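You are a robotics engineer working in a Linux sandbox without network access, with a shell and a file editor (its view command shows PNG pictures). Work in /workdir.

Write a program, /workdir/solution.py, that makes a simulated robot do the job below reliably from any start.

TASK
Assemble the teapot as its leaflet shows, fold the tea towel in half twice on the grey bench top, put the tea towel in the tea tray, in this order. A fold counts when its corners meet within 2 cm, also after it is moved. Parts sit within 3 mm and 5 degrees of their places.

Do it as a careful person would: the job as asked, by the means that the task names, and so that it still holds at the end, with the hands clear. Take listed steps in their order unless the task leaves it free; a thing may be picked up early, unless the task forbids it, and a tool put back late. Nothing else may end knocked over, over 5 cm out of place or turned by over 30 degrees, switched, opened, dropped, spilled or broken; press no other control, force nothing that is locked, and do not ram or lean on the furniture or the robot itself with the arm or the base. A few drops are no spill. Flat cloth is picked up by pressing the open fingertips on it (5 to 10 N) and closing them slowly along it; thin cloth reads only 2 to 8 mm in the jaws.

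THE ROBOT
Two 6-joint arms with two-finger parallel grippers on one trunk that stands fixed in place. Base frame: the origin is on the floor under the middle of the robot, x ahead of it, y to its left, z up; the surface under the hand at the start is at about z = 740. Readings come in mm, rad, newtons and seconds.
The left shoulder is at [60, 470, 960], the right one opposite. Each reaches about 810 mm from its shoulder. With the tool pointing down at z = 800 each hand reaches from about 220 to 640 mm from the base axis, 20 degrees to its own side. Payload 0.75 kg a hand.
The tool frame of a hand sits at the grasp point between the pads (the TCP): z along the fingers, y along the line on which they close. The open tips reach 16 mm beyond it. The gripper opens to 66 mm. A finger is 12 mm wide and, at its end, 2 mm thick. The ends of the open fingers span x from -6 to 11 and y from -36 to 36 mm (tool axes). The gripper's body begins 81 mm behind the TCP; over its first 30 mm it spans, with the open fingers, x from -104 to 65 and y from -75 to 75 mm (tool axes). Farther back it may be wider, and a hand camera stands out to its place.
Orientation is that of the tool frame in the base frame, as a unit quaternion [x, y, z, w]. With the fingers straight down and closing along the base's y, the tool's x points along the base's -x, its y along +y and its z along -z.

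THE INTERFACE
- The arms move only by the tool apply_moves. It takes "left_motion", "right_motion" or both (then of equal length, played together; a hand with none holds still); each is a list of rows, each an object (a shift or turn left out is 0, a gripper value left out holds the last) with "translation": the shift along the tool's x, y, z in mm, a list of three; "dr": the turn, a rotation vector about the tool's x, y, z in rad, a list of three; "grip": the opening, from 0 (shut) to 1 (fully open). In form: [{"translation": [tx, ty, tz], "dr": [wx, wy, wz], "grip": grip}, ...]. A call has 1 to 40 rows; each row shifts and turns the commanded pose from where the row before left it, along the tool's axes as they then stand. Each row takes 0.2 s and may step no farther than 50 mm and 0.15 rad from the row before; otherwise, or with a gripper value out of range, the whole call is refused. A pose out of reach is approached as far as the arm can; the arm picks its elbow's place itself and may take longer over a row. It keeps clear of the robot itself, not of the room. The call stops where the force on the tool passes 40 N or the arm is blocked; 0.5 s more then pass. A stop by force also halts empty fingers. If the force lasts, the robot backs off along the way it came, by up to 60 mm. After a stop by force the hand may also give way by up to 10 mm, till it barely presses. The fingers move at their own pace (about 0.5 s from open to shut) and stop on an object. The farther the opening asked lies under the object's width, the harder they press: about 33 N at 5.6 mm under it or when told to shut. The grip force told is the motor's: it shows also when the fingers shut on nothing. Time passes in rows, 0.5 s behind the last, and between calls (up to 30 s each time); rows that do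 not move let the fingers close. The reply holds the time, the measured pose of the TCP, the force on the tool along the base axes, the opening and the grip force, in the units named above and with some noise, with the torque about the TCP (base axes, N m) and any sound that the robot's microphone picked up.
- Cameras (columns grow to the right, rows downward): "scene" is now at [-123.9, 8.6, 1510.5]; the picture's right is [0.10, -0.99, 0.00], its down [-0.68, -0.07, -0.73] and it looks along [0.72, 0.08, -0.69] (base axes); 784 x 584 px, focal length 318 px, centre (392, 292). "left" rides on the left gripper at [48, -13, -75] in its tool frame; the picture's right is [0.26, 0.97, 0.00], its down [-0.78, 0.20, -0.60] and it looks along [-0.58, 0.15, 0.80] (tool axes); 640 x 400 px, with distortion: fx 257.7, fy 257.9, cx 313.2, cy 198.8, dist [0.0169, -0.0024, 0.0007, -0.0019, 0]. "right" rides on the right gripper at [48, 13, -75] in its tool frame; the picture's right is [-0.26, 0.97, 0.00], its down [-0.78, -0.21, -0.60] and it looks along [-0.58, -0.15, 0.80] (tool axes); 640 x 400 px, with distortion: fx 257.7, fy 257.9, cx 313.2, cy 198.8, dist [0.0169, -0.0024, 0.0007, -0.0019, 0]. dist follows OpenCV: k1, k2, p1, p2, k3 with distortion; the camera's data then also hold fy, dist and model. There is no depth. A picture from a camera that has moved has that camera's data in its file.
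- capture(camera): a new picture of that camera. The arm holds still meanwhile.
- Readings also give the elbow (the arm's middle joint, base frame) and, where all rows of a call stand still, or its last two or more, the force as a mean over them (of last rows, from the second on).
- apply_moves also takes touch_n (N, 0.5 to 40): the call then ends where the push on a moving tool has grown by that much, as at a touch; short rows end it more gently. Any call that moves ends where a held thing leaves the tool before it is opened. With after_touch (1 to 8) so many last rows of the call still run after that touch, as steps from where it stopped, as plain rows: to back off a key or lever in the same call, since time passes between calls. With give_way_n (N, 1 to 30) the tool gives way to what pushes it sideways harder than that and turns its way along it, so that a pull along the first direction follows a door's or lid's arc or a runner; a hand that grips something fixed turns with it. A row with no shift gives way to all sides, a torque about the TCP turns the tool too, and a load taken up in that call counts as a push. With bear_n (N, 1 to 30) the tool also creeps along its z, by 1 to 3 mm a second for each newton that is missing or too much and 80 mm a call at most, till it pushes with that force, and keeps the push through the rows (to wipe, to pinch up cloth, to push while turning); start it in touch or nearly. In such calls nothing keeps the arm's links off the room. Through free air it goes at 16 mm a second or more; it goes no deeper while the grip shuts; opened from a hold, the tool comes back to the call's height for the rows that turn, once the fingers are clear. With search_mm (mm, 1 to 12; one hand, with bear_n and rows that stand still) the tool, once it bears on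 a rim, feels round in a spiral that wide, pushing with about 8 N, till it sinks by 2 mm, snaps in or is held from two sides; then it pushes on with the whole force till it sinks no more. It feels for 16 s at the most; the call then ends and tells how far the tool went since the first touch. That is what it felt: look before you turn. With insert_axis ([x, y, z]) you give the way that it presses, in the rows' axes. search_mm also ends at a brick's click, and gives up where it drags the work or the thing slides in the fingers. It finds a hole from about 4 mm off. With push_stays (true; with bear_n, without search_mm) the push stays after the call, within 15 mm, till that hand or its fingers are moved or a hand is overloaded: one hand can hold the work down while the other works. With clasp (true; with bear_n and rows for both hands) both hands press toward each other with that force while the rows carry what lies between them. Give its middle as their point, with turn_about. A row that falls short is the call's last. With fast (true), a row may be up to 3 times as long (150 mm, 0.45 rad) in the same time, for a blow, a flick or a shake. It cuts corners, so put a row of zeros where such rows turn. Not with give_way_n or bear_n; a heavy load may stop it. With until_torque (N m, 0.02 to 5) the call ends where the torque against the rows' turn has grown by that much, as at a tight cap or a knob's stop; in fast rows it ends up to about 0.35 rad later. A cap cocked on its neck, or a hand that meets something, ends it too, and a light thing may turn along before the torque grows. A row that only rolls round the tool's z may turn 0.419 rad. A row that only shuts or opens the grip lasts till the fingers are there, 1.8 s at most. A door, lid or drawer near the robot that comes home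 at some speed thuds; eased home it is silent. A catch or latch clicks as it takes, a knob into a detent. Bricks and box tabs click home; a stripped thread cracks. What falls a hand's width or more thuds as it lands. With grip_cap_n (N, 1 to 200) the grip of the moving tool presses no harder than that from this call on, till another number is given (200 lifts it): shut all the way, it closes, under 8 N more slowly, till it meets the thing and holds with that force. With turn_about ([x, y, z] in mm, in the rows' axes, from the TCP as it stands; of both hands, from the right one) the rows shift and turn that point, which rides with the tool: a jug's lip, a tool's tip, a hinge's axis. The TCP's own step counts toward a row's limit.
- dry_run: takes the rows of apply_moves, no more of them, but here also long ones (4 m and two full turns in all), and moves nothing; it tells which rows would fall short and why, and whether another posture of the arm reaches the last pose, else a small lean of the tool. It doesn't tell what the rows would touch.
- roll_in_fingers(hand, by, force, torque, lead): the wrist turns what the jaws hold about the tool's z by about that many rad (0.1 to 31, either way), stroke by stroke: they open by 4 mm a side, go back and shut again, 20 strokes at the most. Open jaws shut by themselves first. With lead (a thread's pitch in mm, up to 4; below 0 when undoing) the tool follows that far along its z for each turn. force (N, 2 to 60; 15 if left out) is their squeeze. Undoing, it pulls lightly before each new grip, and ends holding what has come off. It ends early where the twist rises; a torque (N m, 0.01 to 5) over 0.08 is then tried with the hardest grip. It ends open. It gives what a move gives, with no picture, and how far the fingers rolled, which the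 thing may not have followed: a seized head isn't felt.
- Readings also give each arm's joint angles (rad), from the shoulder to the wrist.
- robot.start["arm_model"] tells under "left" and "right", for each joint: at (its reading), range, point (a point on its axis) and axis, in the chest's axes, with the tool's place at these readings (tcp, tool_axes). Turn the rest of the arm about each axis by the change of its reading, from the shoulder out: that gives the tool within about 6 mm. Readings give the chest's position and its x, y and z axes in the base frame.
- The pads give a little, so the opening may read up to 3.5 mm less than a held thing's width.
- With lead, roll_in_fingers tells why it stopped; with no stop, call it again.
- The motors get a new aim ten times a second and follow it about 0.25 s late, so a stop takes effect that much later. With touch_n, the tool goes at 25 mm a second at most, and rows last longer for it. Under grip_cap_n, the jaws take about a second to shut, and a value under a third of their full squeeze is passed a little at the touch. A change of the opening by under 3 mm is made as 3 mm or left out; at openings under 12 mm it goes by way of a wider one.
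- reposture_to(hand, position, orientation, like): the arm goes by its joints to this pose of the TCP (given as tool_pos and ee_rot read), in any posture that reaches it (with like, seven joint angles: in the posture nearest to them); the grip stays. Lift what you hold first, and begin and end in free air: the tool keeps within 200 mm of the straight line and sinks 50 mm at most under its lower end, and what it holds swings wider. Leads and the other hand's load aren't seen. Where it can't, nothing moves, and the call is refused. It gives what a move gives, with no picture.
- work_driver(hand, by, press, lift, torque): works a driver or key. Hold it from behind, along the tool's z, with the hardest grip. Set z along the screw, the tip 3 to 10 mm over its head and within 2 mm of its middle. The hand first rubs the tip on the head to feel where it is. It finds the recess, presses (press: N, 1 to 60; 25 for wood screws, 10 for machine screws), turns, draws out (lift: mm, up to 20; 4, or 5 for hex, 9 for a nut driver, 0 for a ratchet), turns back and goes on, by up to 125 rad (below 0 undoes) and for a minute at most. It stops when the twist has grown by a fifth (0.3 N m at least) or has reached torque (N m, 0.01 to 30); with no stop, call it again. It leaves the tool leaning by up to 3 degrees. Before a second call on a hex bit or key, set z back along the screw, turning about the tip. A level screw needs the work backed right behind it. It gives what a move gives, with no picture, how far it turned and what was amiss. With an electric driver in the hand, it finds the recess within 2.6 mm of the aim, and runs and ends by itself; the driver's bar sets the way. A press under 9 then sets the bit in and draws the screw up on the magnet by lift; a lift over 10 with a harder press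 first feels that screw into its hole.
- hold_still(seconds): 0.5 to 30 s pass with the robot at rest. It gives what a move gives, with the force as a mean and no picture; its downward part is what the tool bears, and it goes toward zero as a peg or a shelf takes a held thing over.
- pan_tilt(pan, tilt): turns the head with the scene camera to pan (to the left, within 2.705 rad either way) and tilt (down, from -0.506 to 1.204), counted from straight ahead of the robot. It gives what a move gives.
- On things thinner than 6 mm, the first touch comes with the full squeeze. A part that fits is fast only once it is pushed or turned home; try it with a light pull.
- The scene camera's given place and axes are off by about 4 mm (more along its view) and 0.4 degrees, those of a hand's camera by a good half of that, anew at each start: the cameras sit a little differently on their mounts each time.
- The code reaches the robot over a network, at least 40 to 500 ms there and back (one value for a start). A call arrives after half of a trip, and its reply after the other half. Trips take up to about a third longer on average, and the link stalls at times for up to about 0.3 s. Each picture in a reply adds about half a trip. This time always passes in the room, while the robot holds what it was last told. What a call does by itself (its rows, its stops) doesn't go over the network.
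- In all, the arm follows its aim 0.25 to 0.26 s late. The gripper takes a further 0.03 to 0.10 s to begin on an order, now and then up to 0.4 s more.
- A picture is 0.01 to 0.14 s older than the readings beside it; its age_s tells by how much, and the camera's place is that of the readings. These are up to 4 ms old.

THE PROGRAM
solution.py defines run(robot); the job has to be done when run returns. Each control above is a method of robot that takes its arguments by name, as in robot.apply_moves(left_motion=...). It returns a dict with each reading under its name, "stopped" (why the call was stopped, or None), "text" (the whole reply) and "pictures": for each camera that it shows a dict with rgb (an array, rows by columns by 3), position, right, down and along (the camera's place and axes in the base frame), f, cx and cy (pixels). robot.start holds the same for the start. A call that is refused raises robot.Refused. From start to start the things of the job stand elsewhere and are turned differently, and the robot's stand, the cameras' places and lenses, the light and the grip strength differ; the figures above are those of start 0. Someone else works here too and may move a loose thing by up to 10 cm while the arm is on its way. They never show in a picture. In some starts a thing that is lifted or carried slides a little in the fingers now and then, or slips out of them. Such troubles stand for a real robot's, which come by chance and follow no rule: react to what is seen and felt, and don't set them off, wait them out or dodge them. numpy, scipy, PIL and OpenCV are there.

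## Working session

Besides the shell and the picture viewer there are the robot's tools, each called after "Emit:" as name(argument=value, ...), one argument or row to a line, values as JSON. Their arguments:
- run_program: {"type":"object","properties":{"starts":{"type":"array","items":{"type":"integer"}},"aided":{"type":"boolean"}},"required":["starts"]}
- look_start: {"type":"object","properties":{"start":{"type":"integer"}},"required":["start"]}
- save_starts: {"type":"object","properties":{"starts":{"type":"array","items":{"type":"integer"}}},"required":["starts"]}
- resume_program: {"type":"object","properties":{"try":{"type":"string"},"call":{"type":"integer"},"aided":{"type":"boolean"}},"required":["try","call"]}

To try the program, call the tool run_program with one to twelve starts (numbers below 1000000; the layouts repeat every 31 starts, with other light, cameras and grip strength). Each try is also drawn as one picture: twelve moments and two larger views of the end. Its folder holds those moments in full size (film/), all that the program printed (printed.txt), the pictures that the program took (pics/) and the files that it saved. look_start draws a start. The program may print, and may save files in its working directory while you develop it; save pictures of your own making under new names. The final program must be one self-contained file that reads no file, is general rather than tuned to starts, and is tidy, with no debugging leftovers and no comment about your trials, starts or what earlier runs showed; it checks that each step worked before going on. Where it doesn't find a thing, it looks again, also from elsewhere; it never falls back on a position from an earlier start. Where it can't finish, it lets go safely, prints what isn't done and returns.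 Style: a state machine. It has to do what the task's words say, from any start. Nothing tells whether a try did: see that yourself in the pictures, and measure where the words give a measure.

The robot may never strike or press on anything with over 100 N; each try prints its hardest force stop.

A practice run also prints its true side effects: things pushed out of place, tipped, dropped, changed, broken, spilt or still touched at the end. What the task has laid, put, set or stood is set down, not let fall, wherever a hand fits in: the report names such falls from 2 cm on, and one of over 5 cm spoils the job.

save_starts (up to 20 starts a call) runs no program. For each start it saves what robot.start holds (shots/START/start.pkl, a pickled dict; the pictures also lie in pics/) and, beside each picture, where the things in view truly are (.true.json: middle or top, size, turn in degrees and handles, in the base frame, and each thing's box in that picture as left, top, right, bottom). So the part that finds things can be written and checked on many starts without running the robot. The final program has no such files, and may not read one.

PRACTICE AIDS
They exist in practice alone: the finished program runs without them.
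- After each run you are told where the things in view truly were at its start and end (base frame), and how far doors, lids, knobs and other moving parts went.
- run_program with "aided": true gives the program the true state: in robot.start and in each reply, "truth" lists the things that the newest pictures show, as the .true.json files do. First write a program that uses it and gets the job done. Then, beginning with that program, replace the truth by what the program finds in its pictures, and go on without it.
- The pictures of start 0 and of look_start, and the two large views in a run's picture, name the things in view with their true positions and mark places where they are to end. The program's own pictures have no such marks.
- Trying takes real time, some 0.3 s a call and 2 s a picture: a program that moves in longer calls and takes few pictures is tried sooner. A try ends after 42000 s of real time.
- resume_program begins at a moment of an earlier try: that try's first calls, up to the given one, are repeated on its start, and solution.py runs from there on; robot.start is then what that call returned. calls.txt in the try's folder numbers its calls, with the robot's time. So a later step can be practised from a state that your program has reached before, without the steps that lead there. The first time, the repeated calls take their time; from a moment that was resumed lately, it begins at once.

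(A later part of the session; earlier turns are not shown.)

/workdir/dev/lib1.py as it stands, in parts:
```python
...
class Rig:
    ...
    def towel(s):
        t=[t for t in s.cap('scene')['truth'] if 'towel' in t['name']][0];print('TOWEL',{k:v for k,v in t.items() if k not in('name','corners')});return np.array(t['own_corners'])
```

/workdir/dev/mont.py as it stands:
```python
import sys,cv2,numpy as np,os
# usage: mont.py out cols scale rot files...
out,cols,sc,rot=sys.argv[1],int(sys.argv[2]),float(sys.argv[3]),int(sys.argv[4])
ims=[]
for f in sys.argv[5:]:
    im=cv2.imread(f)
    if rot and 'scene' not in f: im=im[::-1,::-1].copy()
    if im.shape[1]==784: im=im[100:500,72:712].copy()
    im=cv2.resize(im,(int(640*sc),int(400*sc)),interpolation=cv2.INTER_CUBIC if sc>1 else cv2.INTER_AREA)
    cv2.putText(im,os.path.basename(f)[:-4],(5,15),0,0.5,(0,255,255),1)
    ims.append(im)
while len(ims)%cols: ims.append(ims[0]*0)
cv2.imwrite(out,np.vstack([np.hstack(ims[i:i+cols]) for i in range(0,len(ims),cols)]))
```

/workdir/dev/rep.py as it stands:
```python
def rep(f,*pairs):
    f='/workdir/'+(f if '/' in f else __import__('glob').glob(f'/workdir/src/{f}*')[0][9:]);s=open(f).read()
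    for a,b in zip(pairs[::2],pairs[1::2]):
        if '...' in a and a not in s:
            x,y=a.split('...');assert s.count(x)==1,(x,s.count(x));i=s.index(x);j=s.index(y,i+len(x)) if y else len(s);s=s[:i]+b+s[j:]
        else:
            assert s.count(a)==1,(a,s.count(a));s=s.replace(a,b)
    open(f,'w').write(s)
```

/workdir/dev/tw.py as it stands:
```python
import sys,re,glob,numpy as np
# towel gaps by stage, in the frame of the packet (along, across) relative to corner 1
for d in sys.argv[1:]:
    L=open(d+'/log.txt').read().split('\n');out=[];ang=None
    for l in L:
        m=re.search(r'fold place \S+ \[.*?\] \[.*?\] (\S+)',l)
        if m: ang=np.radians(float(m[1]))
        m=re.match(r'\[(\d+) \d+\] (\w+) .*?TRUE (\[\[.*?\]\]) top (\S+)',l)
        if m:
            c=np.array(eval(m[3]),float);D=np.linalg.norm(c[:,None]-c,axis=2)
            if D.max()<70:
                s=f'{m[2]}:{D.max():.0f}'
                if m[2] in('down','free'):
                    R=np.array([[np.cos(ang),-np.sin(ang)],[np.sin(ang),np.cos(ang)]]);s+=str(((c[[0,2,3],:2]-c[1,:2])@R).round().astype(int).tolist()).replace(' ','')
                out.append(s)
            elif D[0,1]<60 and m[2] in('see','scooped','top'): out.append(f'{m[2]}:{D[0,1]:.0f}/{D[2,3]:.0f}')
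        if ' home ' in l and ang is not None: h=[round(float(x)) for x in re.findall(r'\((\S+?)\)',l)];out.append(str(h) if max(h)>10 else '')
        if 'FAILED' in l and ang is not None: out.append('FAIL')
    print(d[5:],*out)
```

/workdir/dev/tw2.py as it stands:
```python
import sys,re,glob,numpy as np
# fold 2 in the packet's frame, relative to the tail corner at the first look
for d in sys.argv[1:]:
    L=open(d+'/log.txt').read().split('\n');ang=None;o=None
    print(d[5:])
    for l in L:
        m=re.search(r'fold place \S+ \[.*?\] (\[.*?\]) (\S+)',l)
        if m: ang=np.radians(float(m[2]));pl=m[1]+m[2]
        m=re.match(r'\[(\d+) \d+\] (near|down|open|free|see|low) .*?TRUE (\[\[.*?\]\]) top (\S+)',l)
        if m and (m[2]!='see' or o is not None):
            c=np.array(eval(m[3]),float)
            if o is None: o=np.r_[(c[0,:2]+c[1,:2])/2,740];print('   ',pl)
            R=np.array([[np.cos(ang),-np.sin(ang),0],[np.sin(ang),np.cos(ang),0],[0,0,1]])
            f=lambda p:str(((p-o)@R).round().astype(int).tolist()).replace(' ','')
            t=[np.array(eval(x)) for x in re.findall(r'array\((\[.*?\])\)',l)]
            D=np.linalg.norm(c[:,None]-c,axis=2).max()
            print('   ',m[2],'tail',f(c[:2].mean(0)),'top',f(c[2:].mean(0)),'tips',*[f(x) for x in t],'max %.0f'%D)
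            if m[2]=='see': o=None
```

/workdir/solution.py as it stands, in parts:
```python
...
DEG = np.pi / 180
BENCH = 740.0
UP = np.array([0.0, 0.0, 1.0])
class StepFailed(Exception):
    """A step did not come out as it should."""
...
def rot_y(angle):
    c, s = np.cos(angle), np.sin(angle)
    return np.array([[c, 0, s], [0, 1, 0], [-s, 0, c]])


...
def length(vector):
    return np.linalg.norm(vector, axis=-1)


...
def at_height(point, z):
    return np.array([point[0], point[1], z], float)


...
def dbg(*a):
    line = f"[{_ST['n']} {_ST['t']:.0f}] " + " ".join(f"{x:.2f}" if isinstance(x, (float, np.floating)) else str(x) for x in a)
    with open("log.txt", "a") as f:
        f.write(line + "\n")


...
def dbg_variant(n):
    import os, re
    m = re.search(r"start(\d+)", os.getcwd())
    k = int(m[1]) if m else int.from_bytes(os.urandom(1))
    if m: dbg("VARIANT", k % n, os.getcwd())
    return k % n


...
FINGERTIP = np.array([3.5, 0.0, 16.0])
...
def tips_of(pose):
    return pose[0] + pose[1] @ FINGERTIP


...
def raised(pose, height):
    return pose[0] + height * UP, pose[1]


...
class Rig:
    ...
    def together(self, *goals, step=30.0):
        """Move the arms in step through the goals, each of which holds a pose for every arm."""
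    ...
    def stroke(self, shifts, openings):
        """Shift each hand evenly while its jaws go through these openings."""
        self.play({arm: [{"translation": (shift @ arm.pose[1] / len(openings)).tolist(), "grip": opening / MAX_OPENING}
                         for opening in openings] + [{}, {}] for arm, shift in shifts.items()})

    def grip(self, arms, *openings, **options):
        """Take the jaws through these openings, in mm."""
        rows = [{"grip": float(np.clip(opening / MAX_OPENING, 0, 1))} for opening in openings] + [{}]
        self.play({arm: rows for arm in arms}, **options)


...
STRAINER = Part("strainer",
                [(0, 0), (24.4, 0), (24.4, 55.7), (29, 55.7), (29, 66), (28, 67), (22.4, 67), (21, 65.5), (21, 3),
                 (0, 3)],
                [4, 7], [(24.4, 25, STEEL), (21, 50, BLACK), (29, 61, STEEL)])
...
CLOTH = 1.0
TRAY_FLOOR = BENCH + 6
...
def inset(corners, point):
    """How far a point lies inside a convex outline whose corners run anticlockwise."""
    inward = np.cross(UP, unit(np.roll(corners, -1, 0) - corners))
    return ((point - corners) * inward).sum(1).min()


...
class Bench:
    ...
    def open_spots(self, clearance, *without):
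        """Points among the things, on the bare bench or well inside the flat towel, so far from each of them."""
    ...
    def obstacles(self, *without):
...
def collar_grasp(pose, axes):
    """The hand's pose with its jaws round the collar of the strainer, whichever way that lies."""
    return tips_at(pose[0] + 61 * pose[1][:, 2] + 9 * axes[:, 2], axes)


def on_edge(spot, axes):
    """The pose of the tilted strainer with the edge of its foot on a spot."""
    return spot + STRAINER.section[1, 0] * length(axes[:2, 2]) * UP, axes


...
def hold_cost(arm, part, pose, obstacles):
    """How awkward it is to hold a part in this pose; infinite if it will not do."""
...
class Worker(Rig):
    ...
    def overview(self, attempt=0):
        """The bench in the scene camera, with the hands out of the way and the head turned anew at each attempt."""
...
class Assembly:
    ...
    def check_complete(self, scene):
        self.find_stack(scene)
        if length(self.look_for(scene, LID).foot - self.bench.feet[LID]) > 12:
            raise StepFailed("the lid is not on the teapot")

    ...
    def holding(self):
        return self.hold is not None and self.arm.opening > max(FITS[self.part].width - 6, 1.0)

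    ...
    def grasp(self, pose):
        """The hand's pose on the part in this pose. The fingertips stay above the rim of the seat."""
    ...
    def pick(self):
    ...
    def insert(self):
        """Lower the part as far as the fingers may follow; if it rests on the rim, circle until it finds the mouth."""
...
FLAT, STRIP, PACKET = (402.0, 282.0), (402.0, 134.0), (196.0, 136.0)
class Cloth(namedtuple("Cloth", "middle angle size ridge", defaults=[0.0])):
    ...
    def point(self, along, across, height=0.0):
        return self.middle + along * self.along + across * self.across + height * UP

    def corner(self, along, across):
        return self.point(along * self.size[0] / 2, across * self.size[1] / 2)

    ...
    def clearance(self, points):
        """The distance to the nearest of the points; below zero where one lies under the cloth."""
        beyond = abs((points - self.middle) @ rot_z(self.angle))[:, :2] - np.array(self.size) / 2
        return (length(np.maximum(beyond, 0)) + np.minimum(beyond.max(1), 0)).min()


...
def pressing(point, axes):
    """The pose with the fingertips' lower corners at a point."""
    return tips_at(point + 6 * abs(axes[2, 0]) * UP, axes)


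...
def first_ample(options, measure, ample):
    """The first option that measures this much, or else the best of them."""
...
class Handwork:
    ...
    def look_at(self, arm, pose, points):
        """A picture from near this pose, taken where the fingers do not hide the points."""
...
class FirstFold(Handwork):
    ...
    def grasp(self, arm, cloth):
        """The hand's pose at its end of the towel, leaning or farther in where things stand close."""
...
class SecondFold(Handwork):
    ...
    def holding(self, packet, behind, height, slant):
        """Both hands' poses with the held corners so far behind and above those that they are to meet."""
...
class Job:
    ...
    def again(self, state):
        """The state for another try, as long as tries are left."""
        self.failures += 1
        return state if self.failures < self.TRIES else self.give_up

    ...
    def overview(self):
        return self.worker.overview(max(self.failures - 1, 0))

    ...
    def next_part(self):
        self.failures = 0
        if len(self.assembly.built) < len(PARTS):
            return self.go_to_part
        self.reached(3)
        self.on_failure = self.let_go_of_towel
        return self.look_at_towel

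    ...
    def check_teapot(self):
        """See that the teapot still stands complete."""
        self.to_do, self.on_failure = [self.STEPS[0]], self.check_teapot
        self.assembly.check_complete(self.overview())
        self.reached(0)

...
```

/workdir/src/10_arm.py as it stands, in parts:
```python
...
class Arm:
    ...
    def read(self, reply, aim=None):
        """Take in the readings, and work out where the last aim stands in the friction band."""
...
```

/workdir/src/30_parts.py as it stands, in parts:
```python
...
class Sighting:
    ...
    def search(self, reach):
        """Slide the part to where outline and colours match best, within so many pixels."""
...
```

```bash
cd /workdir && cp -r src dev/src_062; python dev/tw.py runs/062*; python dev/tw2.py runs/062* | egrep "start|down|free" | paste - - - | sed 's/  */ /g'; python dev/tw3.py runs/062* | sed 's/pinche.*towed/towed/'; egrep -h "out of reach|close" runs/062*/log.txt | cut -c1-150 | head -40
```

```text
062_start112 see:7/11 see:7/11 scooped:7/9 top:7/13 down:47[[6,0],[-11,1],[-6,3]] low:47 open:28 free:9[[6,0],[5,-7],[5,-7]] see:9 see:9 shut:8 pinched:8 lifted:8 towing:4 towed:8 loose:7 see:7 [21, 43, 23, 18]
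062_start117 see:7/11 see:7/12 scooped:8/26 scooped:7/9 top:7/12 down:49[[6,-2],[-11,1],[-6,2]] low:50 open:29 free:12[[5,-2],[5,-9],[7,-8]] see:12 see:10 see:10 shut:11 pinched:11 lifted:14 towing:18 towed:19 loose:17 see:17 [37, 31, 5, 17] see:17 [28, 37, 29, 25]
062_start118 see:6/10 see:7/9 scooped:7/11 top:7/13 down:44[[6,-2],[-10,-2],[-10,-2]] low:45 open:23 free:13[[6,-2],[7,-10],[9,-10]] see:13 see:13 shut:12 pinched:12 lifted:12 towing:10 towed:12 loose:12 see:12 [22, 29, 36, 21]
062_start119 see:7/13 see:7/12 scooped:7/8 top:7/9 down:51[[6,-3],[-12,3],[-10,2]] low:51 open:28 free:8[[6,-3],[5,-4],[8,-2]] see:8 see:8 shut:7 pinched:7 lifted:7 towing:20 towed:20 loose:19 see:19 [17, 27, 36, 16]
062_start120 see:6/10 see:7/9 scooped:6/9 top:6/13 down:47[[6,0],[-17,-4],[-9,-3]] low:45 open:18 free:11[[6,-2],[0,-11],[3,-9]] see:11 see:10 shut:7 pinched:7 lifted:7 towing:9 towed:10 loose:10 see:10 [22, 28, 34, 21]
062_start121 see:8/10 see:10/10 scooped:8/9 top:8/10 down:46[[8,-1],[-9,0],[-2,3]] low:46 open:25 free:11[[8,-1],[4,-8],[7,-8]] see:11 see:11 shut:10 pinched:10 lifted:9 towing:11 towed:11 loose:13 see:13 [2, -19, 25, 9] see:7 [9, 25, 42, 17] see:7 [34, 28, 27, 32]
062_start122 see:6/9 see:7/9 scooped:5/9 top:5/12 down:49[[5,-2],[-14,-4],[-5,-2]] low:49 open:35 free:12[[5,-2],[5,-10],[6,-10]] see:12 see:12 shut:9 pinched:9 lifted:10 towing:7 towed:9 loose:9 see:9 [20, 41, 26, 6] see:9 [32, 36, 28, 31]
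062_start123 see:6/11 see:7/12 scooped:7/8 top:7/11 down:53[[7,-1],[-8,1],[-4,-1]] low:51 open:26 free:14[[8,-1],[10,-5],[11,-7]] see:14 see:14 shut:12 pinched:12 lifted:11 towing:15 towed:16 loose:13 see:13 [39, 29, 10, 16]
062_start124 see:8/11 see:7/11 scooped:6/10 top:6/10 down:43[[5,-2],[-12,-2],[-7,0]] low:42 open:24 free:10[[5,-2],[-3,-8],[-2,-8]] see:10 see:10 shut:10 pinched:10 lifted:10 towing:18 towed:14 loose:14 see:14 [25, 43, 12, 15]
062_start125 see:6/11 see:7/11 scooped:7/6 top:7/9 down:38[[7,-2],[-15,0],[-12,0]] low:38 open:16 free:18[[7,-2],[-9,-8],[-6,-7]] see:18 see:16 see:17 shut:16 pinched:16 lifted:17 towing:20 towed:15 loose:15 see:15 [6, 20, 41, 14] see:15 [25, 31, 35, 28]
062_start126 see:6/11 see:7/10 scooped:7/6 top:6/11 down:50[[6,-1],[-13,-3],[-10,-3]] low:49 open:34 free:13[[6,0],[4,-11],[5,-11]] see:13 see:11 see:11 shut:9 pinched:9 lifted:9 towing:15 towed:15 loose:12 see:12 [44, 25, 5, 16] see:12 [27, 29, 37, 30]
062_start135 see:8/11 see:7/12 scooped:6/8 top:6/7 down:39[[6,-3],[-9,-1],[-5,2]] low:39 open:23 free:7[[6,-3],[0,-5],[4,-5]] see:7 see:7 shut:6 pinched:6 lifted:6 towing:10 towed:6 loose:6 see:6 [15, 8, 23, 10] see:6 [30, 31, 31, 25]
062_start112	 down tail [0,0,2] top [-12,2,41] tips [-37,112,40] [-30,33,30] max 47	 free tail [0,0,2] top [1,-6,5] tips [-42,144,66] [9,38,24] max 9
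062_start117	 down tail [0,0,2] top [-11,3,44] tips [-35,113,42] [-29,35,33] max 49	 free tail [0,0,2] top [3,-7,6] tips [-41,147,63] [9,35,23] max 12
062_start118	 down tail [0,0,2] top [-13,-1,40] tips [-36,112,40] [-32,34,32] max 44	 free tail [0,0,2] top [5,-9,5] tips [-46,149,60] [9,36,23] max 13
062_start119	 down tail [0,0,2] top [-14,4,46] tips [-36,112,43] [-31,32,31] max 51	 free tail [0,0,2] top [3,-1,4] tips [-46,147,63] [9,35,23] max 8
062_start120	 down tail [0,0,2] top [-16,-4,38] tips [-36,112,39] [-30,31,31] max 47	 free tail [0,0,2] top [-2,-9,4] tips [-45,148,60] [9,36,24] max 11
062_start121	 down tail [0,0,2] top [-9,2,41] tips [-33,112,41] [-27,33,32] max 46	 free tail [0,0,2] top [2,-7,6] tips [-35,147,63] [15,35,22] max 11
062_start122	 down tail [0,0,2] top [-12,-2,42] tips [-35,113,40] [-29,33,31] max 49	 free tail [0,0,2] top [3,-10,5] tips [-40,150,64] [11,35,23] max 12
062_start123	 down tail [0,0,2] top [-9,1,49] tips [-33,112,40] [-31,32,29] max 53	 free tail [0,0,2] top [7,-6,6] tips [-37,147,63] [11,34,25] max 14
062_start124	 down tail [0,0,2] top [-12,0,36] tips [-34,111,40] [-30,31,31] max 43	 free tail [0,0,2] top [-5,-7,4] tips [-33,149,63] [11,34,23] max 10
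062_start125	 down tail [1,0,2] top [-15,0,29] tips [-32,115,40] [-28,31,27] max 38	 free tail [1,0,2] top [-10,-7,6] tips [-36,151,64] [10,35,24] max 18
062_start126	 down tail [0,0,2] top [-14,-3,46] tips [-35,111,39] [-31,32,31] max 50	 free tail [0,0,2] top [2,-10,5] tips [-43,146,59] [10,36,25] max 13
062_start135	 down tail [0,0,2] top [-10,2,36] tips [-31,113,41] [-27,32,29] max 39	 free tail [0,0,2] top [-1,-4,4] tips [-29,150,65] [14,36,24] max 7
062_start112 pre[[6,0],[5,-6],[4,-6]] w3.1 towed[[-1,1],[0,4],[2,4]]157 loose[[-1,2],[-1,4],[2,5]]158 see[[-1,2],[-1,4],[2,5]] =7
062_start117 pre[[5,-2],[6,-7],[3,-6]] w7.3 towed[[0,4],[-3,12],[-15,15]]183 loose[[0,3],[-2,12],[-13,14]]185 see[[0,3],[-2,12],[-13,14]] =17
062_start118 pre[[6,0],[9,-8],[8,-8]] w5.1 towed[[0,1],[2,8],[-6,11]]165 loose[[0,2],[2,8],[-6,11]]166 see[[0,2],[2,8],[-6,11]] =12
062_start119 pre[[6,-3],[6,-3],[4,-4]] w5.7 towed[[1,3],[-4,16],[-12,20]]183 loose[[0,3],[-5,16],[-10,20]]184 see[[0,3],[-5,16],[-10,20]] =19
062_start120 pre[[5,0],[3,-9],[0,-9]] w3.8 towed[[0,2],[1,6],[-1,9]]175 loose[[1,2],[1,6],[0,9]]177 see[[1,2],[1,6],[0,9]] =10
062_start121 pre[[7,0],[7,-7],[4,-8]] w3.8 towed[[-3,2],[-3,7],[-4,11]]160 loose[[-2,2],[-4,6],[-5,12]]162 see[[-2,2],[-4,6],[-5,12]] =13
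062_start122 pre[[5,-1],[7,-9],[6,-9]] w3.4 towed[[0,3],[2,10],[-1,14]]171 loose[[0,3],[2,9],[1,13]]172 see[[0,3],[2,9],[1,13]] =9
062_start123 pre[[7,0],[11,-7],[10,-5]] w3.4 towed[[-2,1],[-6,11],[-17,15]]187 loose[[-1,1],[-6,11],[-15,14]]188 see[[-1,1],[-6,11],[-15,14]] =13
062_start124 pre[[6,-2],[-1,-8],[-2,-9]] w4.3 towed[[-1,3],[-1,4],[-6,7]]178 loose[[-1,3],[-2,4],[-6,7]]179 see[[-1,3],[-2,4],[-6,7]] =14
062_start125 pre[[7,-1],[-5,-6],[-9,-6]] w3.7 towed[[-2,4],[-4,6],[0,8]]163 loose[[-1,3],[-3,6],[0,7]]164 see[[-1,3],[-3,6],[0,7]] =15
062_start126 pre[[6,0],[7,-7],[3,-6]] w3.8 towed[[-1,3],[-6,7],[-12,10]]180 loose[[-1,3],[-6,7],[-9,9]]180 see[[-1,3],[-6,7],[-9,9]] =12
062_start135 pre[[6,-1],[5,-3],[1,-5]] w11.5 towed[[-1,2],[-2,4],[-2,6]]163 loose[[-1,2],[-2,3],[-2,6]]164 see[[-1,2],[-2,3],[-2,6]] =6
[318 679]    close 99 obst 5.47 []
[353 753]    close 99 obst 30.24 [('right', 2, array([ 29.2,  62.9,  20.9,  -0.1,  96.6, -81.8]))]
[367 793]    close 98.22 obst 123.85 [('right', 2, array([ 23.7,  63.6,  25.1,   9.7,  68.1, -23.8]))]
[396 864]    close 12.33 obst 39.93 []
[415 896]    close 99 obst 4.06 []
[365 828]    close 99 obst 6.76 []
[400 906]    close 99 obst 97.28 [('right', 4, array([ 34.5,  59.7,  23.4,   0.1,  97. , -57. ]))]
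[411 944]    close 99 obst 124.51 [('right', 2, array([ 22.4,  66.9,  18.5,  13.9,  73.9, -34.3]))]
[453 1035]    close 10.14 obst 36.65 []
[479 1092]    close 99 obst 139.03 [('right', 0, array([55.7, 74.1, 25.8, -9.7, 79.3, 87.1]))]
[508 1170]    close 99 obst 9.73 []
[328 651]    close 99 obst 5.44 []
[362 716]    close 99 obst 78.86 [('right', 3, array([ 40.5,  61.9,  22.2,   0.2,  96.4, -45.4]))]
[378 759]    close 99 obst 110.50 [('right', 2, array([ 20.5,  68.2,  20.4,  26.7,  68.9, -53.2]))]
[379 761] TEXT ['left hand out of reach, approached as far as the arm can: row 6 (row 6: joint 3 at its end (1 is at the shoulder); short by 18.0 mm a
[384 767]    close 99 obst 158.39 [('left', 0, array([-52.7,  68.6,   9.6,   3. ,  98.4, -35.8]))]
[406 807]    close 14.02 obst 38.85 []
[449 898]    close 99 obst 8.79 []
[288 633]    close 99 obst 5.13 []
[324 710]    close 99 obst 67.68 [('right', 3, array([ 39.6,  59. ,  26.2,   0.2,  95. , -52.1]))]
[341 757]    close 99 obst 133.67 [('right', 3, array([ 21.8,  63.1,  25.9,  17.2,  71.4, -42. ]))]
[370 824]    close 13.68 obst 40.29 []
[326 670]    close 99 obst 6.70 []
[374 773]    close 99 obst 44.64 [('left', 3, array([-39.8,  62.4,  21.8,   9.3, 105.7,  46.6]))]
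[389 816]    close 99 obst 117.94 [('right', 2, array([ 19.7,  65. ,  23.5,  22.3,  70.7, -49.8]))]
[419 877]    close 14.93 obst 41.80 []
[438 909]    close 99 obst 4.21 []
[461 971]    close 99 obst 9.42 []
[324 708]    close 99 obst 5.19 []
[344 748]    close 99 obst 118.92 [('right', 9, array([ 61.7,  53.2,  19.7,   0.2, 107.1,  -0. ]))]
[391 870]    close 99 obst 118.74 [('right', 2, array([ 24.4,  66.6,  21.8,  22.3,  62.9, -41. ]))]
[413 929]    close 34.43 obst 7.66 []
[318 623]    close 99 obst 4.96 []
[352 691]    close 99 obst 48.73 [('left', 2, array([-39.1,  62.1,  24.4,  11.6, 103.4,  52.2]))]
[367 731]    close 99 obst 104.74 [('right', 3, array([ 22.1,  63.5,  23. ,  13.2,  75.9, -37.6]))]
[388 779]    close 22.53 obst 8.49 []
[395 791]    close 13.70 obst 36.49 []
[318 688]    close 99 obst 6.16 []
[352 761]    close 99 obst 46.55 [('right', 3, array([ 32.6,  60.3,  23.9,   0.1,  95.8, -65. ]))]
[366 803]    close 99 obst 145.07 [('right', 3, array([ 22.8,  61.9,  24.9,  10.1,  74.3, -28.9]))]
```

```bash
cd /workdir && cat > dev/see.py <<'E'
import re,glob,numpy as np,sys
R={'strip':[],'bench':[],'tray':[]}
for d in sorted(glob.glob('runs/05[5-9]*')+glob.glob('runs/0[6-9]*')):
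    c=None
    try: L=open(d+'/log.txt').read().split('\n')
    except: continue
    for l in L:
        m=re.match(r'\[(\d+) \d+\] see .*?TRUE (\[\[.*?\]\]) top (\S+)',l)
        if m: c=np.array(eval(m[2]),float)
        m=re.search(r'SEE \[.*?\] \S+ \[(.*?)\] (\S+)',l)
        if m and c is not None:
            s=sorted(map(float,m[1].split()))[::-1];D=np.linalg.norm(c[:,None]-c,axis=2)
            if s[0]<290: R['tray' if c[:,2].min()>745 else 'bench'].append((round(D.max()),round(s[0]),round(s[1]),round(100*float(m[2]))))
            elif s[1]<200: R['strip'].append((round(max(D[0,1],D[2,3])),round(s[0]),round(s[1]),round(100*float(m[2]))))
for k,v in R.items():
    v=np.array(sorted(v));print(k)
    for lo,hi in ((0,10),(10,15),(15,21),(21,30),(30,999)):
        x=v[(v[:,0]>=lo)&(v[:,0]<hi)]
        if len(x): print(' ',lo,hi,len(x),*[np.percentile(x[:,i],[0,50,90,100]).round().astype(int) for i in (1,2,3)])
E
python dev/see.py; python dev/mont.py /tmp/a.png 4 0.7 0 $(for s in 112 117 118 119 123 124 125 135; do ls runs/062_start$s/s*_right_free.png; done) runs/061_start112/s451_right_free.png $(for s in 93 98 100; do ls runs/059_start$s/s*_right_free.png; done)
```

```text
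strip
  0 10 11 [397 410 412 412] [147 152 153 156] [84 87 90 90]
  10 15 100 [390 411 414 416] [146 151 154 155] [86 89 90 93]
  15 21 7 [377 378 413 415] [148 154 156 156] [82 83 89 90]
  30 999 9 [374 375 411 413] [147 163 163 164] [78 79 91 91]
bench
  0 10 6 [208 210 212 212] [149 154 160 163] [86 87 88 89]
  10 15 52 [204 214 217 221] [145 156 161 163] [85 87 89 91]
  15 21 54 [203 215 218 223] [146 156 161 163] [85 88 90 91]
  21 30 11 [210 216 221 222] [147 156 159 163] [86 87 88 89]
  30 999 10 [192 207 222 222] [146 158 164 168] [85 88 91 91]
tray
  0 10 16 [217 224 243 243] [144 148 150 150] [79 90 92 93]
  10 15 18 [208 214 222 225] [143 150 152 154] [89 93 94 95]
  15 21 27 [210 217 223 242] [144 149 155 161] [81 92 94 94]
  21 30 10 [208 217 233 248] [144 152 160 168] [78 91 93 93]
  30 999 17 [207 214 218 242] [150 171 180 184] [76 86 87 89]
```

View /workdir/runs/062_start119/film.png

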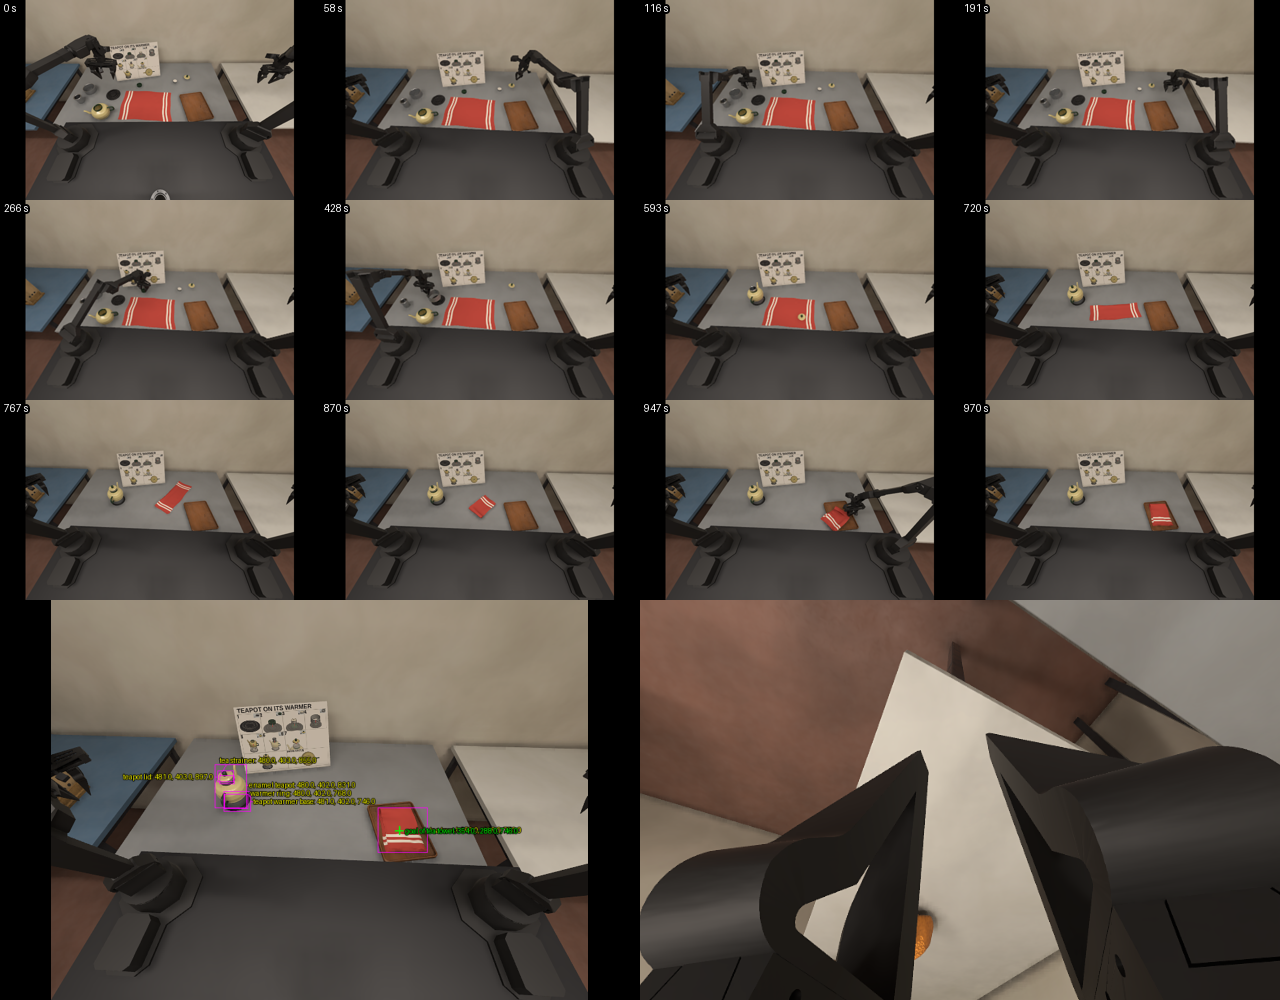

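```bash
cd /workdir && cat runs/05[3-9]*/printed.txt runs/06*/printed.txt | sed 's/row [0-9]*/row/; s/; the commanded.*//' | sort | uniq -c | sort -rn | cut -c1-150 | head -50; cat src/40_calib.py; cat build.py
```

```text
     54 All done.
     24 look_for_parts: the strainer is not to be seen
     16 seat_part: TIPPED for the test
     14 look_at_towel: the tea towel does not lie smooth
     12 seat_part: stopped in row (left hand): the held thing left the tool
     11 _pickle.PicklingError: Can't pickle <class '<run_path>.Part'>: import of module '<run_path>' failed
     11 Traceback (most recent call last):
     11   File "solution.py", line 2195, in run
     11   File "solution.py", line 2062, in run
     11   File "solution.py", line 170, in dbg_run
     11   File "solution.py", line 153, in dbg_job
     11   File "<frozen runpy>", line 88, in _run_code
     11   File "<frozen runpy>", line 203, in _run_module_as_main
     11     ~~~~~~~~~~~^^^^^^^^^^^^^^^^^^^^^^^^^^^^^^^^^^^^^^^
     11     ~~~~~^^
     11     return dbg_run(robot)  #DBG
     11     pickle.dump(s, open(f"state{_ST['n']}.pkl", "wb"))
     11     j.run()
     11     dbg("STATE", state.__name__); dbg_job(self, state)  #DBG
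     11                                   ~~~~~~~^^^^^^^^^^^^^
      8 hand_over: stopped in row (right hand): the held thing left the tool
      7 put_in_tray: the tea towel is not in the fingers
      7 Not done: assemble the teapot; fold the tea towel; fold it again; put it in the tea tray
      6 pick_part: no hand can take the candle dish to its place
      5 pick_part: the lid is not where it was
      5 pick_part: no hand can take the lid to its place
      4 pick_part: the tealight is not where it was
      3 pick_part: stopped in row (left hand): the held thing left the tool
      2 survey: a hand's camera saw too few parts to calibrate its arm
      2 put_in_tray: stopped in row (right hand): the held thing left the tool
      2 pick_part: the strainer is not in the fingers
      2 pick_part: the candle dish is not in the fingers
      2 go_to_part: the strainer is not where it was
      2 Not done: put it in the tea tray
      1 survey: stopped in row (left hand): the force on the tool passed its limit at 40 N (the readings are from after the stop)
      1 seat_part: the teapot is not where it was
      1 seat_part: the strainer does not go into its seat
      1 pick_part: the warmer ring is not where it was
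      1 pick_part: the teapot is not where it was
      1 pick_part: the tealight is not in the fingers
      1 pick_part: the strainer is not where it was
      1 pick_part: the candle dish is not where it was
      1 look_for_parts: stopped in row (left hand): the force on the tool passed its limit at 54 N (the readings are from after the stop)
      1 look_for_parts: stopped in row (left hand): the force on the tool passed its limit at 51 N (the readings are from after the stop)
      1 look_for_parts: stopped in row (left hand): the force on the tool passed its limit at 48 N (the readings are from after the stop)
      1 look_for_parts: stopped in row (left hand): the force on the tool passed its limit at 42 N (the readings are from after the stop)
      1 go_to_part: the warmer ring is not where it was
      1 go_to_part: the lid is not where it was
# ---------------------------------------------------------------- calibration

# The readings are truest with the tool pointing down at this place, counted from the shoulder.
MID_RANGE, MID_RANGE_ERROR = np.array([450.0, 0.0, -160.0]), np.array([1.0, 0.0, 0.3])
ARM_SPREAD = np.array([2.5 * DEG] * 6 + [5.0] * 3 + [0.5 * DEG] * 2)
SCENE_SPREAD = np.array([4.0] * 3 + [0.4 * DEG] * 3)


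class Calibration:
    """The errors of both arms and of the scene camera, fitted to sightings of the parts and touches of the bench."""

    def __init__(self, arms, scene, found):
        self.arms, self.scene, self.found = arms, scene, found
        self.sightings, self.touches = [], []
        self.feet = {s.part: s.foot for s in found}
        self.values = np.concatenate([np.zeros(29), *(s.foot[:2] for s in found)])

    def apply(self, values):
        self.values = values
        for arm, error in zip(self.arms, values[:22].reshape(2, 11) * ARM_SPREAD):
            arm.offset, arm.shoulder, arm.stand = error[:6], arm.given_shoulder + error[6:9], rot([*error[9:], 0])
        self.scene.correct(values[22:28] * SCENE_SPREAD)
        self.feet = {part: at_height(spot, BENCH) for part, spot in zip(self.feet, values[29:].reshape(-1, 2))}
        for view in {s.view for s in self.sightings}:
            view.follow_arm()

    def adjust(self):
        sightings = self.found + self.sightings
        seen = np.array([(s.foot + s.axes[:, 2] * s.part.height / 2 - s.eye) @ s.camera_axes for s in sightings])
        rays, ranges = unit(seen), length(seen)
        across = 0.5 + 0.0015 * ranges
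        along = 1.5 + 0.002 * ranges ** 2 / [s.part.radius for s in sightings]

        def errors(values):
            self.apply(values)
            middles = [arm.forward(arm.angles(MID_RANGE, TOOL_DOWN) + arm.offset)[0] - arm.given_shoulder
                       for arm in self.arms]
            gaps = [tips_of(arm.forward(joints + arm.offset))[2] - z for arm, joints, z in self.touches]
            misses = [(self.feet[s.part] + UP * s.part.height / 2 - s.view.eye) @ s.view.axes for s in sightings]
            misses -= seen * (1 + values[28] / 100)
            depth = (misses * rays).sum(1)
            misses = misses / across[:, None] + rays * (depth / along - depth / across)[:, None]
            misses /= (1 + (misses ** 2).sum(1, keepdims=True) / 4) ** 0.3
            return np.concatenate([values[:29], (middles - MID_RANGE - MID_RANGE_ERROR).ravel() / 0.8,
                                   2 * np.arcsinh(np.array(gaps) / 0.6), misses.ravel()])

        self.apply(least_squares(errors, self.values, max_nfev=12).x)

    def sight(self, view, reach, tip):
        view.follow_arm()
        poses = {part: (foot, UPRIGHT) for part, foot in self.feet.items()}
        near = [Sighting(view, part, pose, poses).search(reach) for part, pose in poses.items()
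                if length(pose[0] - view.eye) < 650]
        fitted = [s.refine(30, tip) for s in near if s.merit > 0.25 and s.share > 0.7]
        return [s for s in fitted if s.merit > GOOD_MATCH]

    def add_views(self, views):
        for view in views:
            known = sum(s.view.arm is view.arm for s in self.sightings)
            self.sightings += self.sight(view, 45 if known < 6 else 20, 2 * DEG)
            self.adjust()
        self.sightings = [s for view in views for s in self.sight(view, 10, 0.3 * DEG)]
        self.adjust()
        if any(sum(s.view.arm is arm for s in self.sightings) < 5 for arm in self.arms):
            raise StepFailed("a hand's camera saw too few parts to calibrate its arm")
import sys,glob
# build.py final | dev [main file]
mode=sys.argv[1];out=[]
files=sorted(glob.glob('src/*.py'))
for f in files:
    s=open(f).read()
    if mode=='final': s=''.join(l for l in s.splitlines(True) if '#DBG' not in l)
    out.append(s.rstrip('\n')+'\n')
    if mode!='final' and f.endswith('00_head.py'): out.append(open('dev/dbg.py').read())
if len(sys.argv)>3:
    import pickle,base64
    out.append('STATES=%r\n'%base64.b64encode(pickle.dumps([pickle.load(open(f,'rb')) for f in sys.argv[3:]])))
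if len(sys.argv)>2: out.append(open(sys.argv[2]).read())
open('dev/sol.py' if mode=='lib' else 'solution.py','w').write('\n\n'.join(out))
```

```bash
cd /workdir && cat > /tmp/e.py <<'E'
import sys;sys.path.insert(0,'dev')
from rep import rep
rep('85','44, 26, 36, 80','44, 25, 35, 80',
'''        if dbg_variant(2): way = (125, 120, -5), (75, 78, -10), (32, 46, -22), (7, 30, -35)  #DBG
''','','(105, 118, -5), (60, 80, -10), (25, 48, -22)','(110, 118, -5), (64, 80, -10), (27, 48, -22)',
'''        gap, (_, strip, packet) = first_ample(pairs[:1500], measure, 15)
        dbg("fold place"...    def take''','''        gap, pair = first_ample(pairs[:1500], measure, 15)
        if gap < 4:
            raise StepFailed("there is no room for the second fold")
        _, strip, packet = pair; dbg("fold place", gap, strip.middle, packet.middle, strip.angle / DEG, (strip.middle - packet.middle) @ strip.across, strip.clearance(footprints), packet.clearance(footprints))  #DBG
        return pair[1:]

''')
rep('80','''"middle angle size ridge", defaults=[0.0])):
    """The towel as a rectangle, and how much of its length is rucked up in a ridge.
''','''"middle angle size ridge splay", defaults=[0.0, 0.0])):
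    """The towel as a rectangle. ridge: how much of its length is rucked up; splay: how far its layers fan out.
''','''            return cloth
''','''            return cloth._replace(splay=min(sides) - FLAT[1] / 2)
''')
rep('90','''            return self.check_teapot
''','''            return self.check_result
''','''    def check_teapot(self):...    def let_go_of_towel''','''    def check_result(self):
        """See that the folds have come through the move, and that the teapot still stands complete."""
        flaws = ["fold the tea towel so that its corners meet"] if self.towel.splay > 20 else []
        self.to_do, self.on_failure = [self.STEPS[0], *flaws], self.check_result
        self.assembly.check_complete(self.overview())
        self.to_do = flaws

''')
E
python /tmp/e.py; python build.py final; awk 'length>120{print FILENAME":"FNR": "$0}' solution.py; python -m pyflakes solution.py 2>&1 | head; wc solution.py
```

```text
solution.py:483:             found += [[(r + dr * t, z + dz * t, sign * np.arccos(cosine)) for t in ((k + 0.5) / count, (k + 0.6) / count)]
solution.py:637:     guesses = [((tips + axes @ rot_y(swing * DEG) @ (hold[0] - FINGERTIP) - slide * UP, axes @ rot_y(swing * DEG) @ hold[1]),
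solution.py:848:         return at_height(point, TRAY_FLOOR if inset(self.tray, point) > 0 else BENCH + CLOTH * (inset(self.towel, point) > 0))
solution.py:921: # tips: height of the fingertips' lower corners on the part; aside: their distance from its axis; width: what they close on;
solution.py:1236:                 if hold_cost(arm, STRAINER, collar_grasp(on_edge(spot, place @ pick.T @ pose[1]), place), obstacles) < 20:
solution.py:1371:         spots = sorted(bench.open_spots(self.part.radius + 40, self.part), key=lambda spot: length(spot - bench.feet[self.part]))
solution.py:1590:             self.worker.stroke({arm: drift * gap * arm.pose[1][:, 1] for arm in arms}, np.linspace(gap, 0, steps + 1)[1:])
solution.py:1610:             worker.together({arm: raised(arm.pose, min(BENCH + 25 - tips_of(arm.pose)[2], 0)) for arm in holders}, step=12)
solution.py:1692:                  for inside in (15, 22, 30) for lean in ((-15, -25, -5, 5, 15) if arm.sign > 0 else (0, -10, 10, -20, 20)))
solution.py:1703:         return {arm: [(strip.point(0, ahead, height) + turn @ (point - cloth.middle), turn @ axes) for ahead, height in way]
solution.py:1723:             view = self.look_at(arm, raised(self.grasp(arm, cloth), 120), [cloth.corner(-arm.sign, side) for side in (1, -1)])
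solution.py:1772:         rights = ([tips_at(spot, tool_axes(packet.angle + np.pi / 2, lean * DEG, slant * DEG))] for lean in (20, 25, 30, 35))
solution.py:1842:         worker.together({arm: raised(arm.pose, 25) for arm in worker.arms}, self.holding(packet, 224, 210, -15), step=13)
solution.py:1857:     """The right hand pinches the packet's closed corner, where all its layers join, and draws it over the tray's rim."""
solution.py:1898:         way = [(near, -30, 30, 80), (near, 45, 30, 95), (near / 2 - 25, 78, 28, 125), (-50, 74, 22, 140), (-73, 64, 8, 150)]
python3.13: No module named pyflakes
  2059  12325 102998 solution.py
```

```bash
cd /workdir && cat > /tmp/e.py <<'E'
import sys;sys.path.insert(0,'dev')
from rep import rep
rep('00','''Lengths are in mm''','''The robot first finds everything with its cameras and calibrates both arms on what it sees and touches.
Job, at the end of this file, is the state machine; the sections before it hold what its states use.
Lengths are in mm''')
rep('30','''            found += [[(r + dr * t, z + dz * t, sign * np.arccos(cosine)) for t in ((k + 0.5) / count, (k + 0.6) / count)]
''','''            found += [[(r + dr * t, z + dz * t, sign * np.arccos(cosine)) for t in np.add(k, (0.5, 0.6)) / count]
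''',
'''    guesses = [((tips + axes @ rot_y(swing...    return likeliest''','''    guesses = []
    for slide, swing in product((0, 2.5, 5, 8), (0, -6, 6, -13, 13)):
        swung = axes @ rot_y(swing * DEG)
        pose = tips + swung @ (hold[0] - FINGERTIP) - slide * UP, swung @ hold[1]
        guesses.append((pose, (0.7 if slide else 1) * (0.6 if swing else 1)))
''')
rep('50','''        return at_height(point, TRAY_FLOOR if inset(self.tray, point) > 0 else BENCH + CLOTH * (inset(self.towel, point) > 0))
''','''        on_tray, on_towel = (inset(outline, point) > 0 for outline in (self.tray, self.towel))
        return at_height(point, TRAY_FLOOR if on_tray else BENCH + CLOTH * on_towel)
''')
rep('60','''# tips: height of...Fit = namedtuple''','''# tips: height of the fingertips' lower corners on the part; aside: their distance from its axis;
# width: what they close on; gap: their opening beforehand; squeeze: their force in N;
# seat: height of its foot in the finished teapot; depth: how far it sinks in there; socket: the part that takes it.
''')
rep('75','''                if hold_cost(arm, STRAINER, collar_grasp(on_edge(spot, place @ pick.T @ pose[1]), place), obstacles) < 20:
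''','''                landing = on_edge(spot, place @ pick.T @ pose[1])
                if hold_cost(arm, STRAINER, collar_grasp(landing, place), obstacles) < 20:
''','''        spots = sorted(bench.open_spots(self.part.radius + 40, self.part), key=lambda spot: length(spot - bench.feet[self.part]))
        for spot in spots:
''','''        spots = bench.open_spots(self.part.radius + 40, self.part)
        for spot in sorted(spots, key=lambda spot: length(spot - bench.feet[self.part])):
''')
rep('82','''        try:
            self.worker.stroke(...        self.worker.grip(arms, 0''','''        shifts = {arm: drift * gap * arm.pose[1][:, 1] for arm in arms}
        with suppress(StepFailed):      # Cloth that buckles between the jaws stops the call as a lost thing would.
            self.worker.stroke(shifts, np.linspace(gap, 0, steps + 1)[1:])
''','''        holders = list(filter(...        worker.grip(worker.arms, 20''','''        lowered = {arm: raised(arm.pose, min(BENCH + 25 - tips_of(arm.pose)[2], 0))
                   for arm in filter(holds_cloth, worker.arms)}
        if lowered:
            worker.together(lowered, step=12)
''')
rep('85','''        obstacles = self.bench.obstacles()
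        poses = (pressing(cloth.point(''','''        obstacles = self.bench.obstacles()
        leans = (-15, -25, -5, 5, 15) if arm is self.worker.left else (0, -10, 10, -20, 20)
        poses = (pressing(cloth.point(''','for lean in ((-15, -25, -5, 5, 15) if arm.sign > 0 else (0, -10, 10, -20, 20)))','for lean in leans)',
'''turn @ axes) for ahead, height in way]
''','''turn @ axes)
                      for ahead, height in way]
''',
'''            view = self.look_at(arm, raised(self.grasp(arm, cloth), 120), [cloth.corner(-arm.sign, side) for side in (1, -1)])
''','''            corners = [cloth.corner(-arm.sign, side) for side in (1, -1)]
            view = self.look_at(arm, raised(self.grasp(arm, cloth), 120), corners)
''',
'slant * DEG))] for lean in (20, 25, 30, 35))','slant * DEG))]\n                  for lean in (20, 25, 30, 35))',
'''        worker.together({arm: raised(arm.pose, 25) for arm in worker.arms}, self.holding(packet, 224, 210, -15), step=13)
''','''        lifted = {arm: raised(arm.pose, 25) for arm in worker.arms}
        worker.together(lifted, self.holding(packet, *self.TOP), step=13)
''','[self.holding(packet, 224, 210, -15), self','[self.holding(packet, *self.TOP), self',
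'''    GAP, BITE, OVERHANG, SPAN = 44, 25, 35, 80
''','''    GAP = 44
    BITE, OVERHANG = 25, 35     # how far the corners stick out of the right jaws, along and across the strip
    SPAN = 80                   # the distance between the hands
    TOP = 224, 210, -15         # where the hands turn back, as holding() takes it
''',
'''    """The right hand pinches the packet's closed corner, where all its layers join, and draws it over the tray's rim."""''','''    """The right hand pinches the packet's closed corner, where all layers join, and draws it over the tray's rim."""''',
'''        way = [(near, -30, 30, 80), (near, 45, 30, 95), (near / 2 - 25, 78, 28, 125), (-50, 74, 22, 140), (-73, 64, 8, 150)]
''','''        way = [(near, -30, 30, 80), (near, 45, 30, 95),     # along, across, height and heading
               (near / 2 - 25, 78, 28, 125), (-50, 74, 22, 140), (-73, 64, 8, 150)]
''')
rep('90','''    TRIES = 6
''','''    TRIES = 8           # so many failures without progress end the job
    PATIENCE = 60       # and so do so many states
''','''        self.failures = self.slides = 0
        self.on_failure = self.survey
''','''        self.failures = self.slides = self.idle = 0
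        self.on_failure = self.survey
''','''            try:
                state = state()...        print("Not done''','''            self.idle += 1
            if self.idle > self.PATIENCE:
                state = self.give_up
            try:
                state = state()
            except Exception as failure:    # A refused call or a fit that breaks down is a failed step too.
                print(f"{state.__name__}: {failure}")
                dbg("FAILED", failure, "" if isinstance(failure, StepFailed) else __import__("traceback").format_exc())  #DBG
                state = None if state == self.give_up else self.again(self.on_failure)
''','''    def reached(self, steps_left):...    def overview''','''    def note_progress(self):
        self.failures = self.slides = self.idle = 0

    def reached(self, steps_left):
        """Note that the job has got this far."""
        if steps_left < len(self.to_do):
            del self.to_do[:len(self.to_do) - steps_left]
            self.note_progress()

''','''        self.failures, self.on_failure = 0, self.look_for_parts
''','''        self.note_progress()
        self.on_failure = self.look_for_parts
''','''    def next_part(self):
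        self.failures = 0
''','''    def next_part(self):
        self.note_progress()
''')
E
python /tmp/e.py; python build.py final; awk 'length>120{print FILENAME":"FNR": "$0}' solution.py; python solution.py; grep -n -i "dbg\|truth" solution.py; cat > dev/lint.py <<'E'
import ast,builtins,re,collections
s=open('/workdir/solution.py').read();t=ast.parse(s)
words=collections.Counter(re.findall(r'\w+',s))
for n in ast.walk(t):
    if isinstance(n,(ast.FunctionDef,ast.ClassDef)) and words[n.name]<2: print('unused',n.name)
    if isinstance(n,ast.FunctionDef):
        st={x.id for x in ast.walk(n) if isinstance(x,ast.Name) and isinstance(x.ctx,ast.Store)}|{a.arg for a in n.args.args}
        ld={x.id for x in ast.walk(n) if isinstance(x,ast.Name) and isinstance(x.ctx,ast.Load)}
        if st-ld-{'_','self'}: print('unused in',n.name,st-ld)
st={x.id for x in ast.walk(t) if isinstance(x,ast.Name) and isinstance(x.ctx,ast.Store)}|{x.arg for x in ast.walk(t) if isinstance(x,ast.arg)}|{x.name for x in ast.walk(t) if isinstance(x,(ast.FunctionDef,ast.ClassDef,ast.ExceptHandler))}|{x.asname or x.name for x in ast.walk(t) if isinstance(x,ast.alias)}
ld={x.id for x in ast.walk(t) if isinstance(x,ast.Name) and isinstance(x.ctx,ast.Load)}
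print('undefined',ld-st-set(dir(builtins)));print('once',[w for w in st if w and words[w]<2])
at=[x for x in ast.walk(t) if isinstance(x,ast.Attribute)]
print('attrs',{x.attr for x in at if isinstance(x.ctx,ast.Store)}-{x.attr for x in at if isinstance(x.ctx,ast.Load)})
E
python dev/lint.py
```

```text
undefined set()
once []
attrs {'moment'}
```

```bash
cd /workdir && python - <<'E'
import sys;sys.path.insert(0,'dev')
from rep import rep
rep('10','self.force = self.moment = np','self.force = np','''        self.moment = np.array(reply[side + "_moment"])
''','')
E
grep -n moment src/*; python build.py final; python solution.py; python dev/lint.py; cp -r src dev/src_063
```

```text
undefined set()
once []
attrs set()
```

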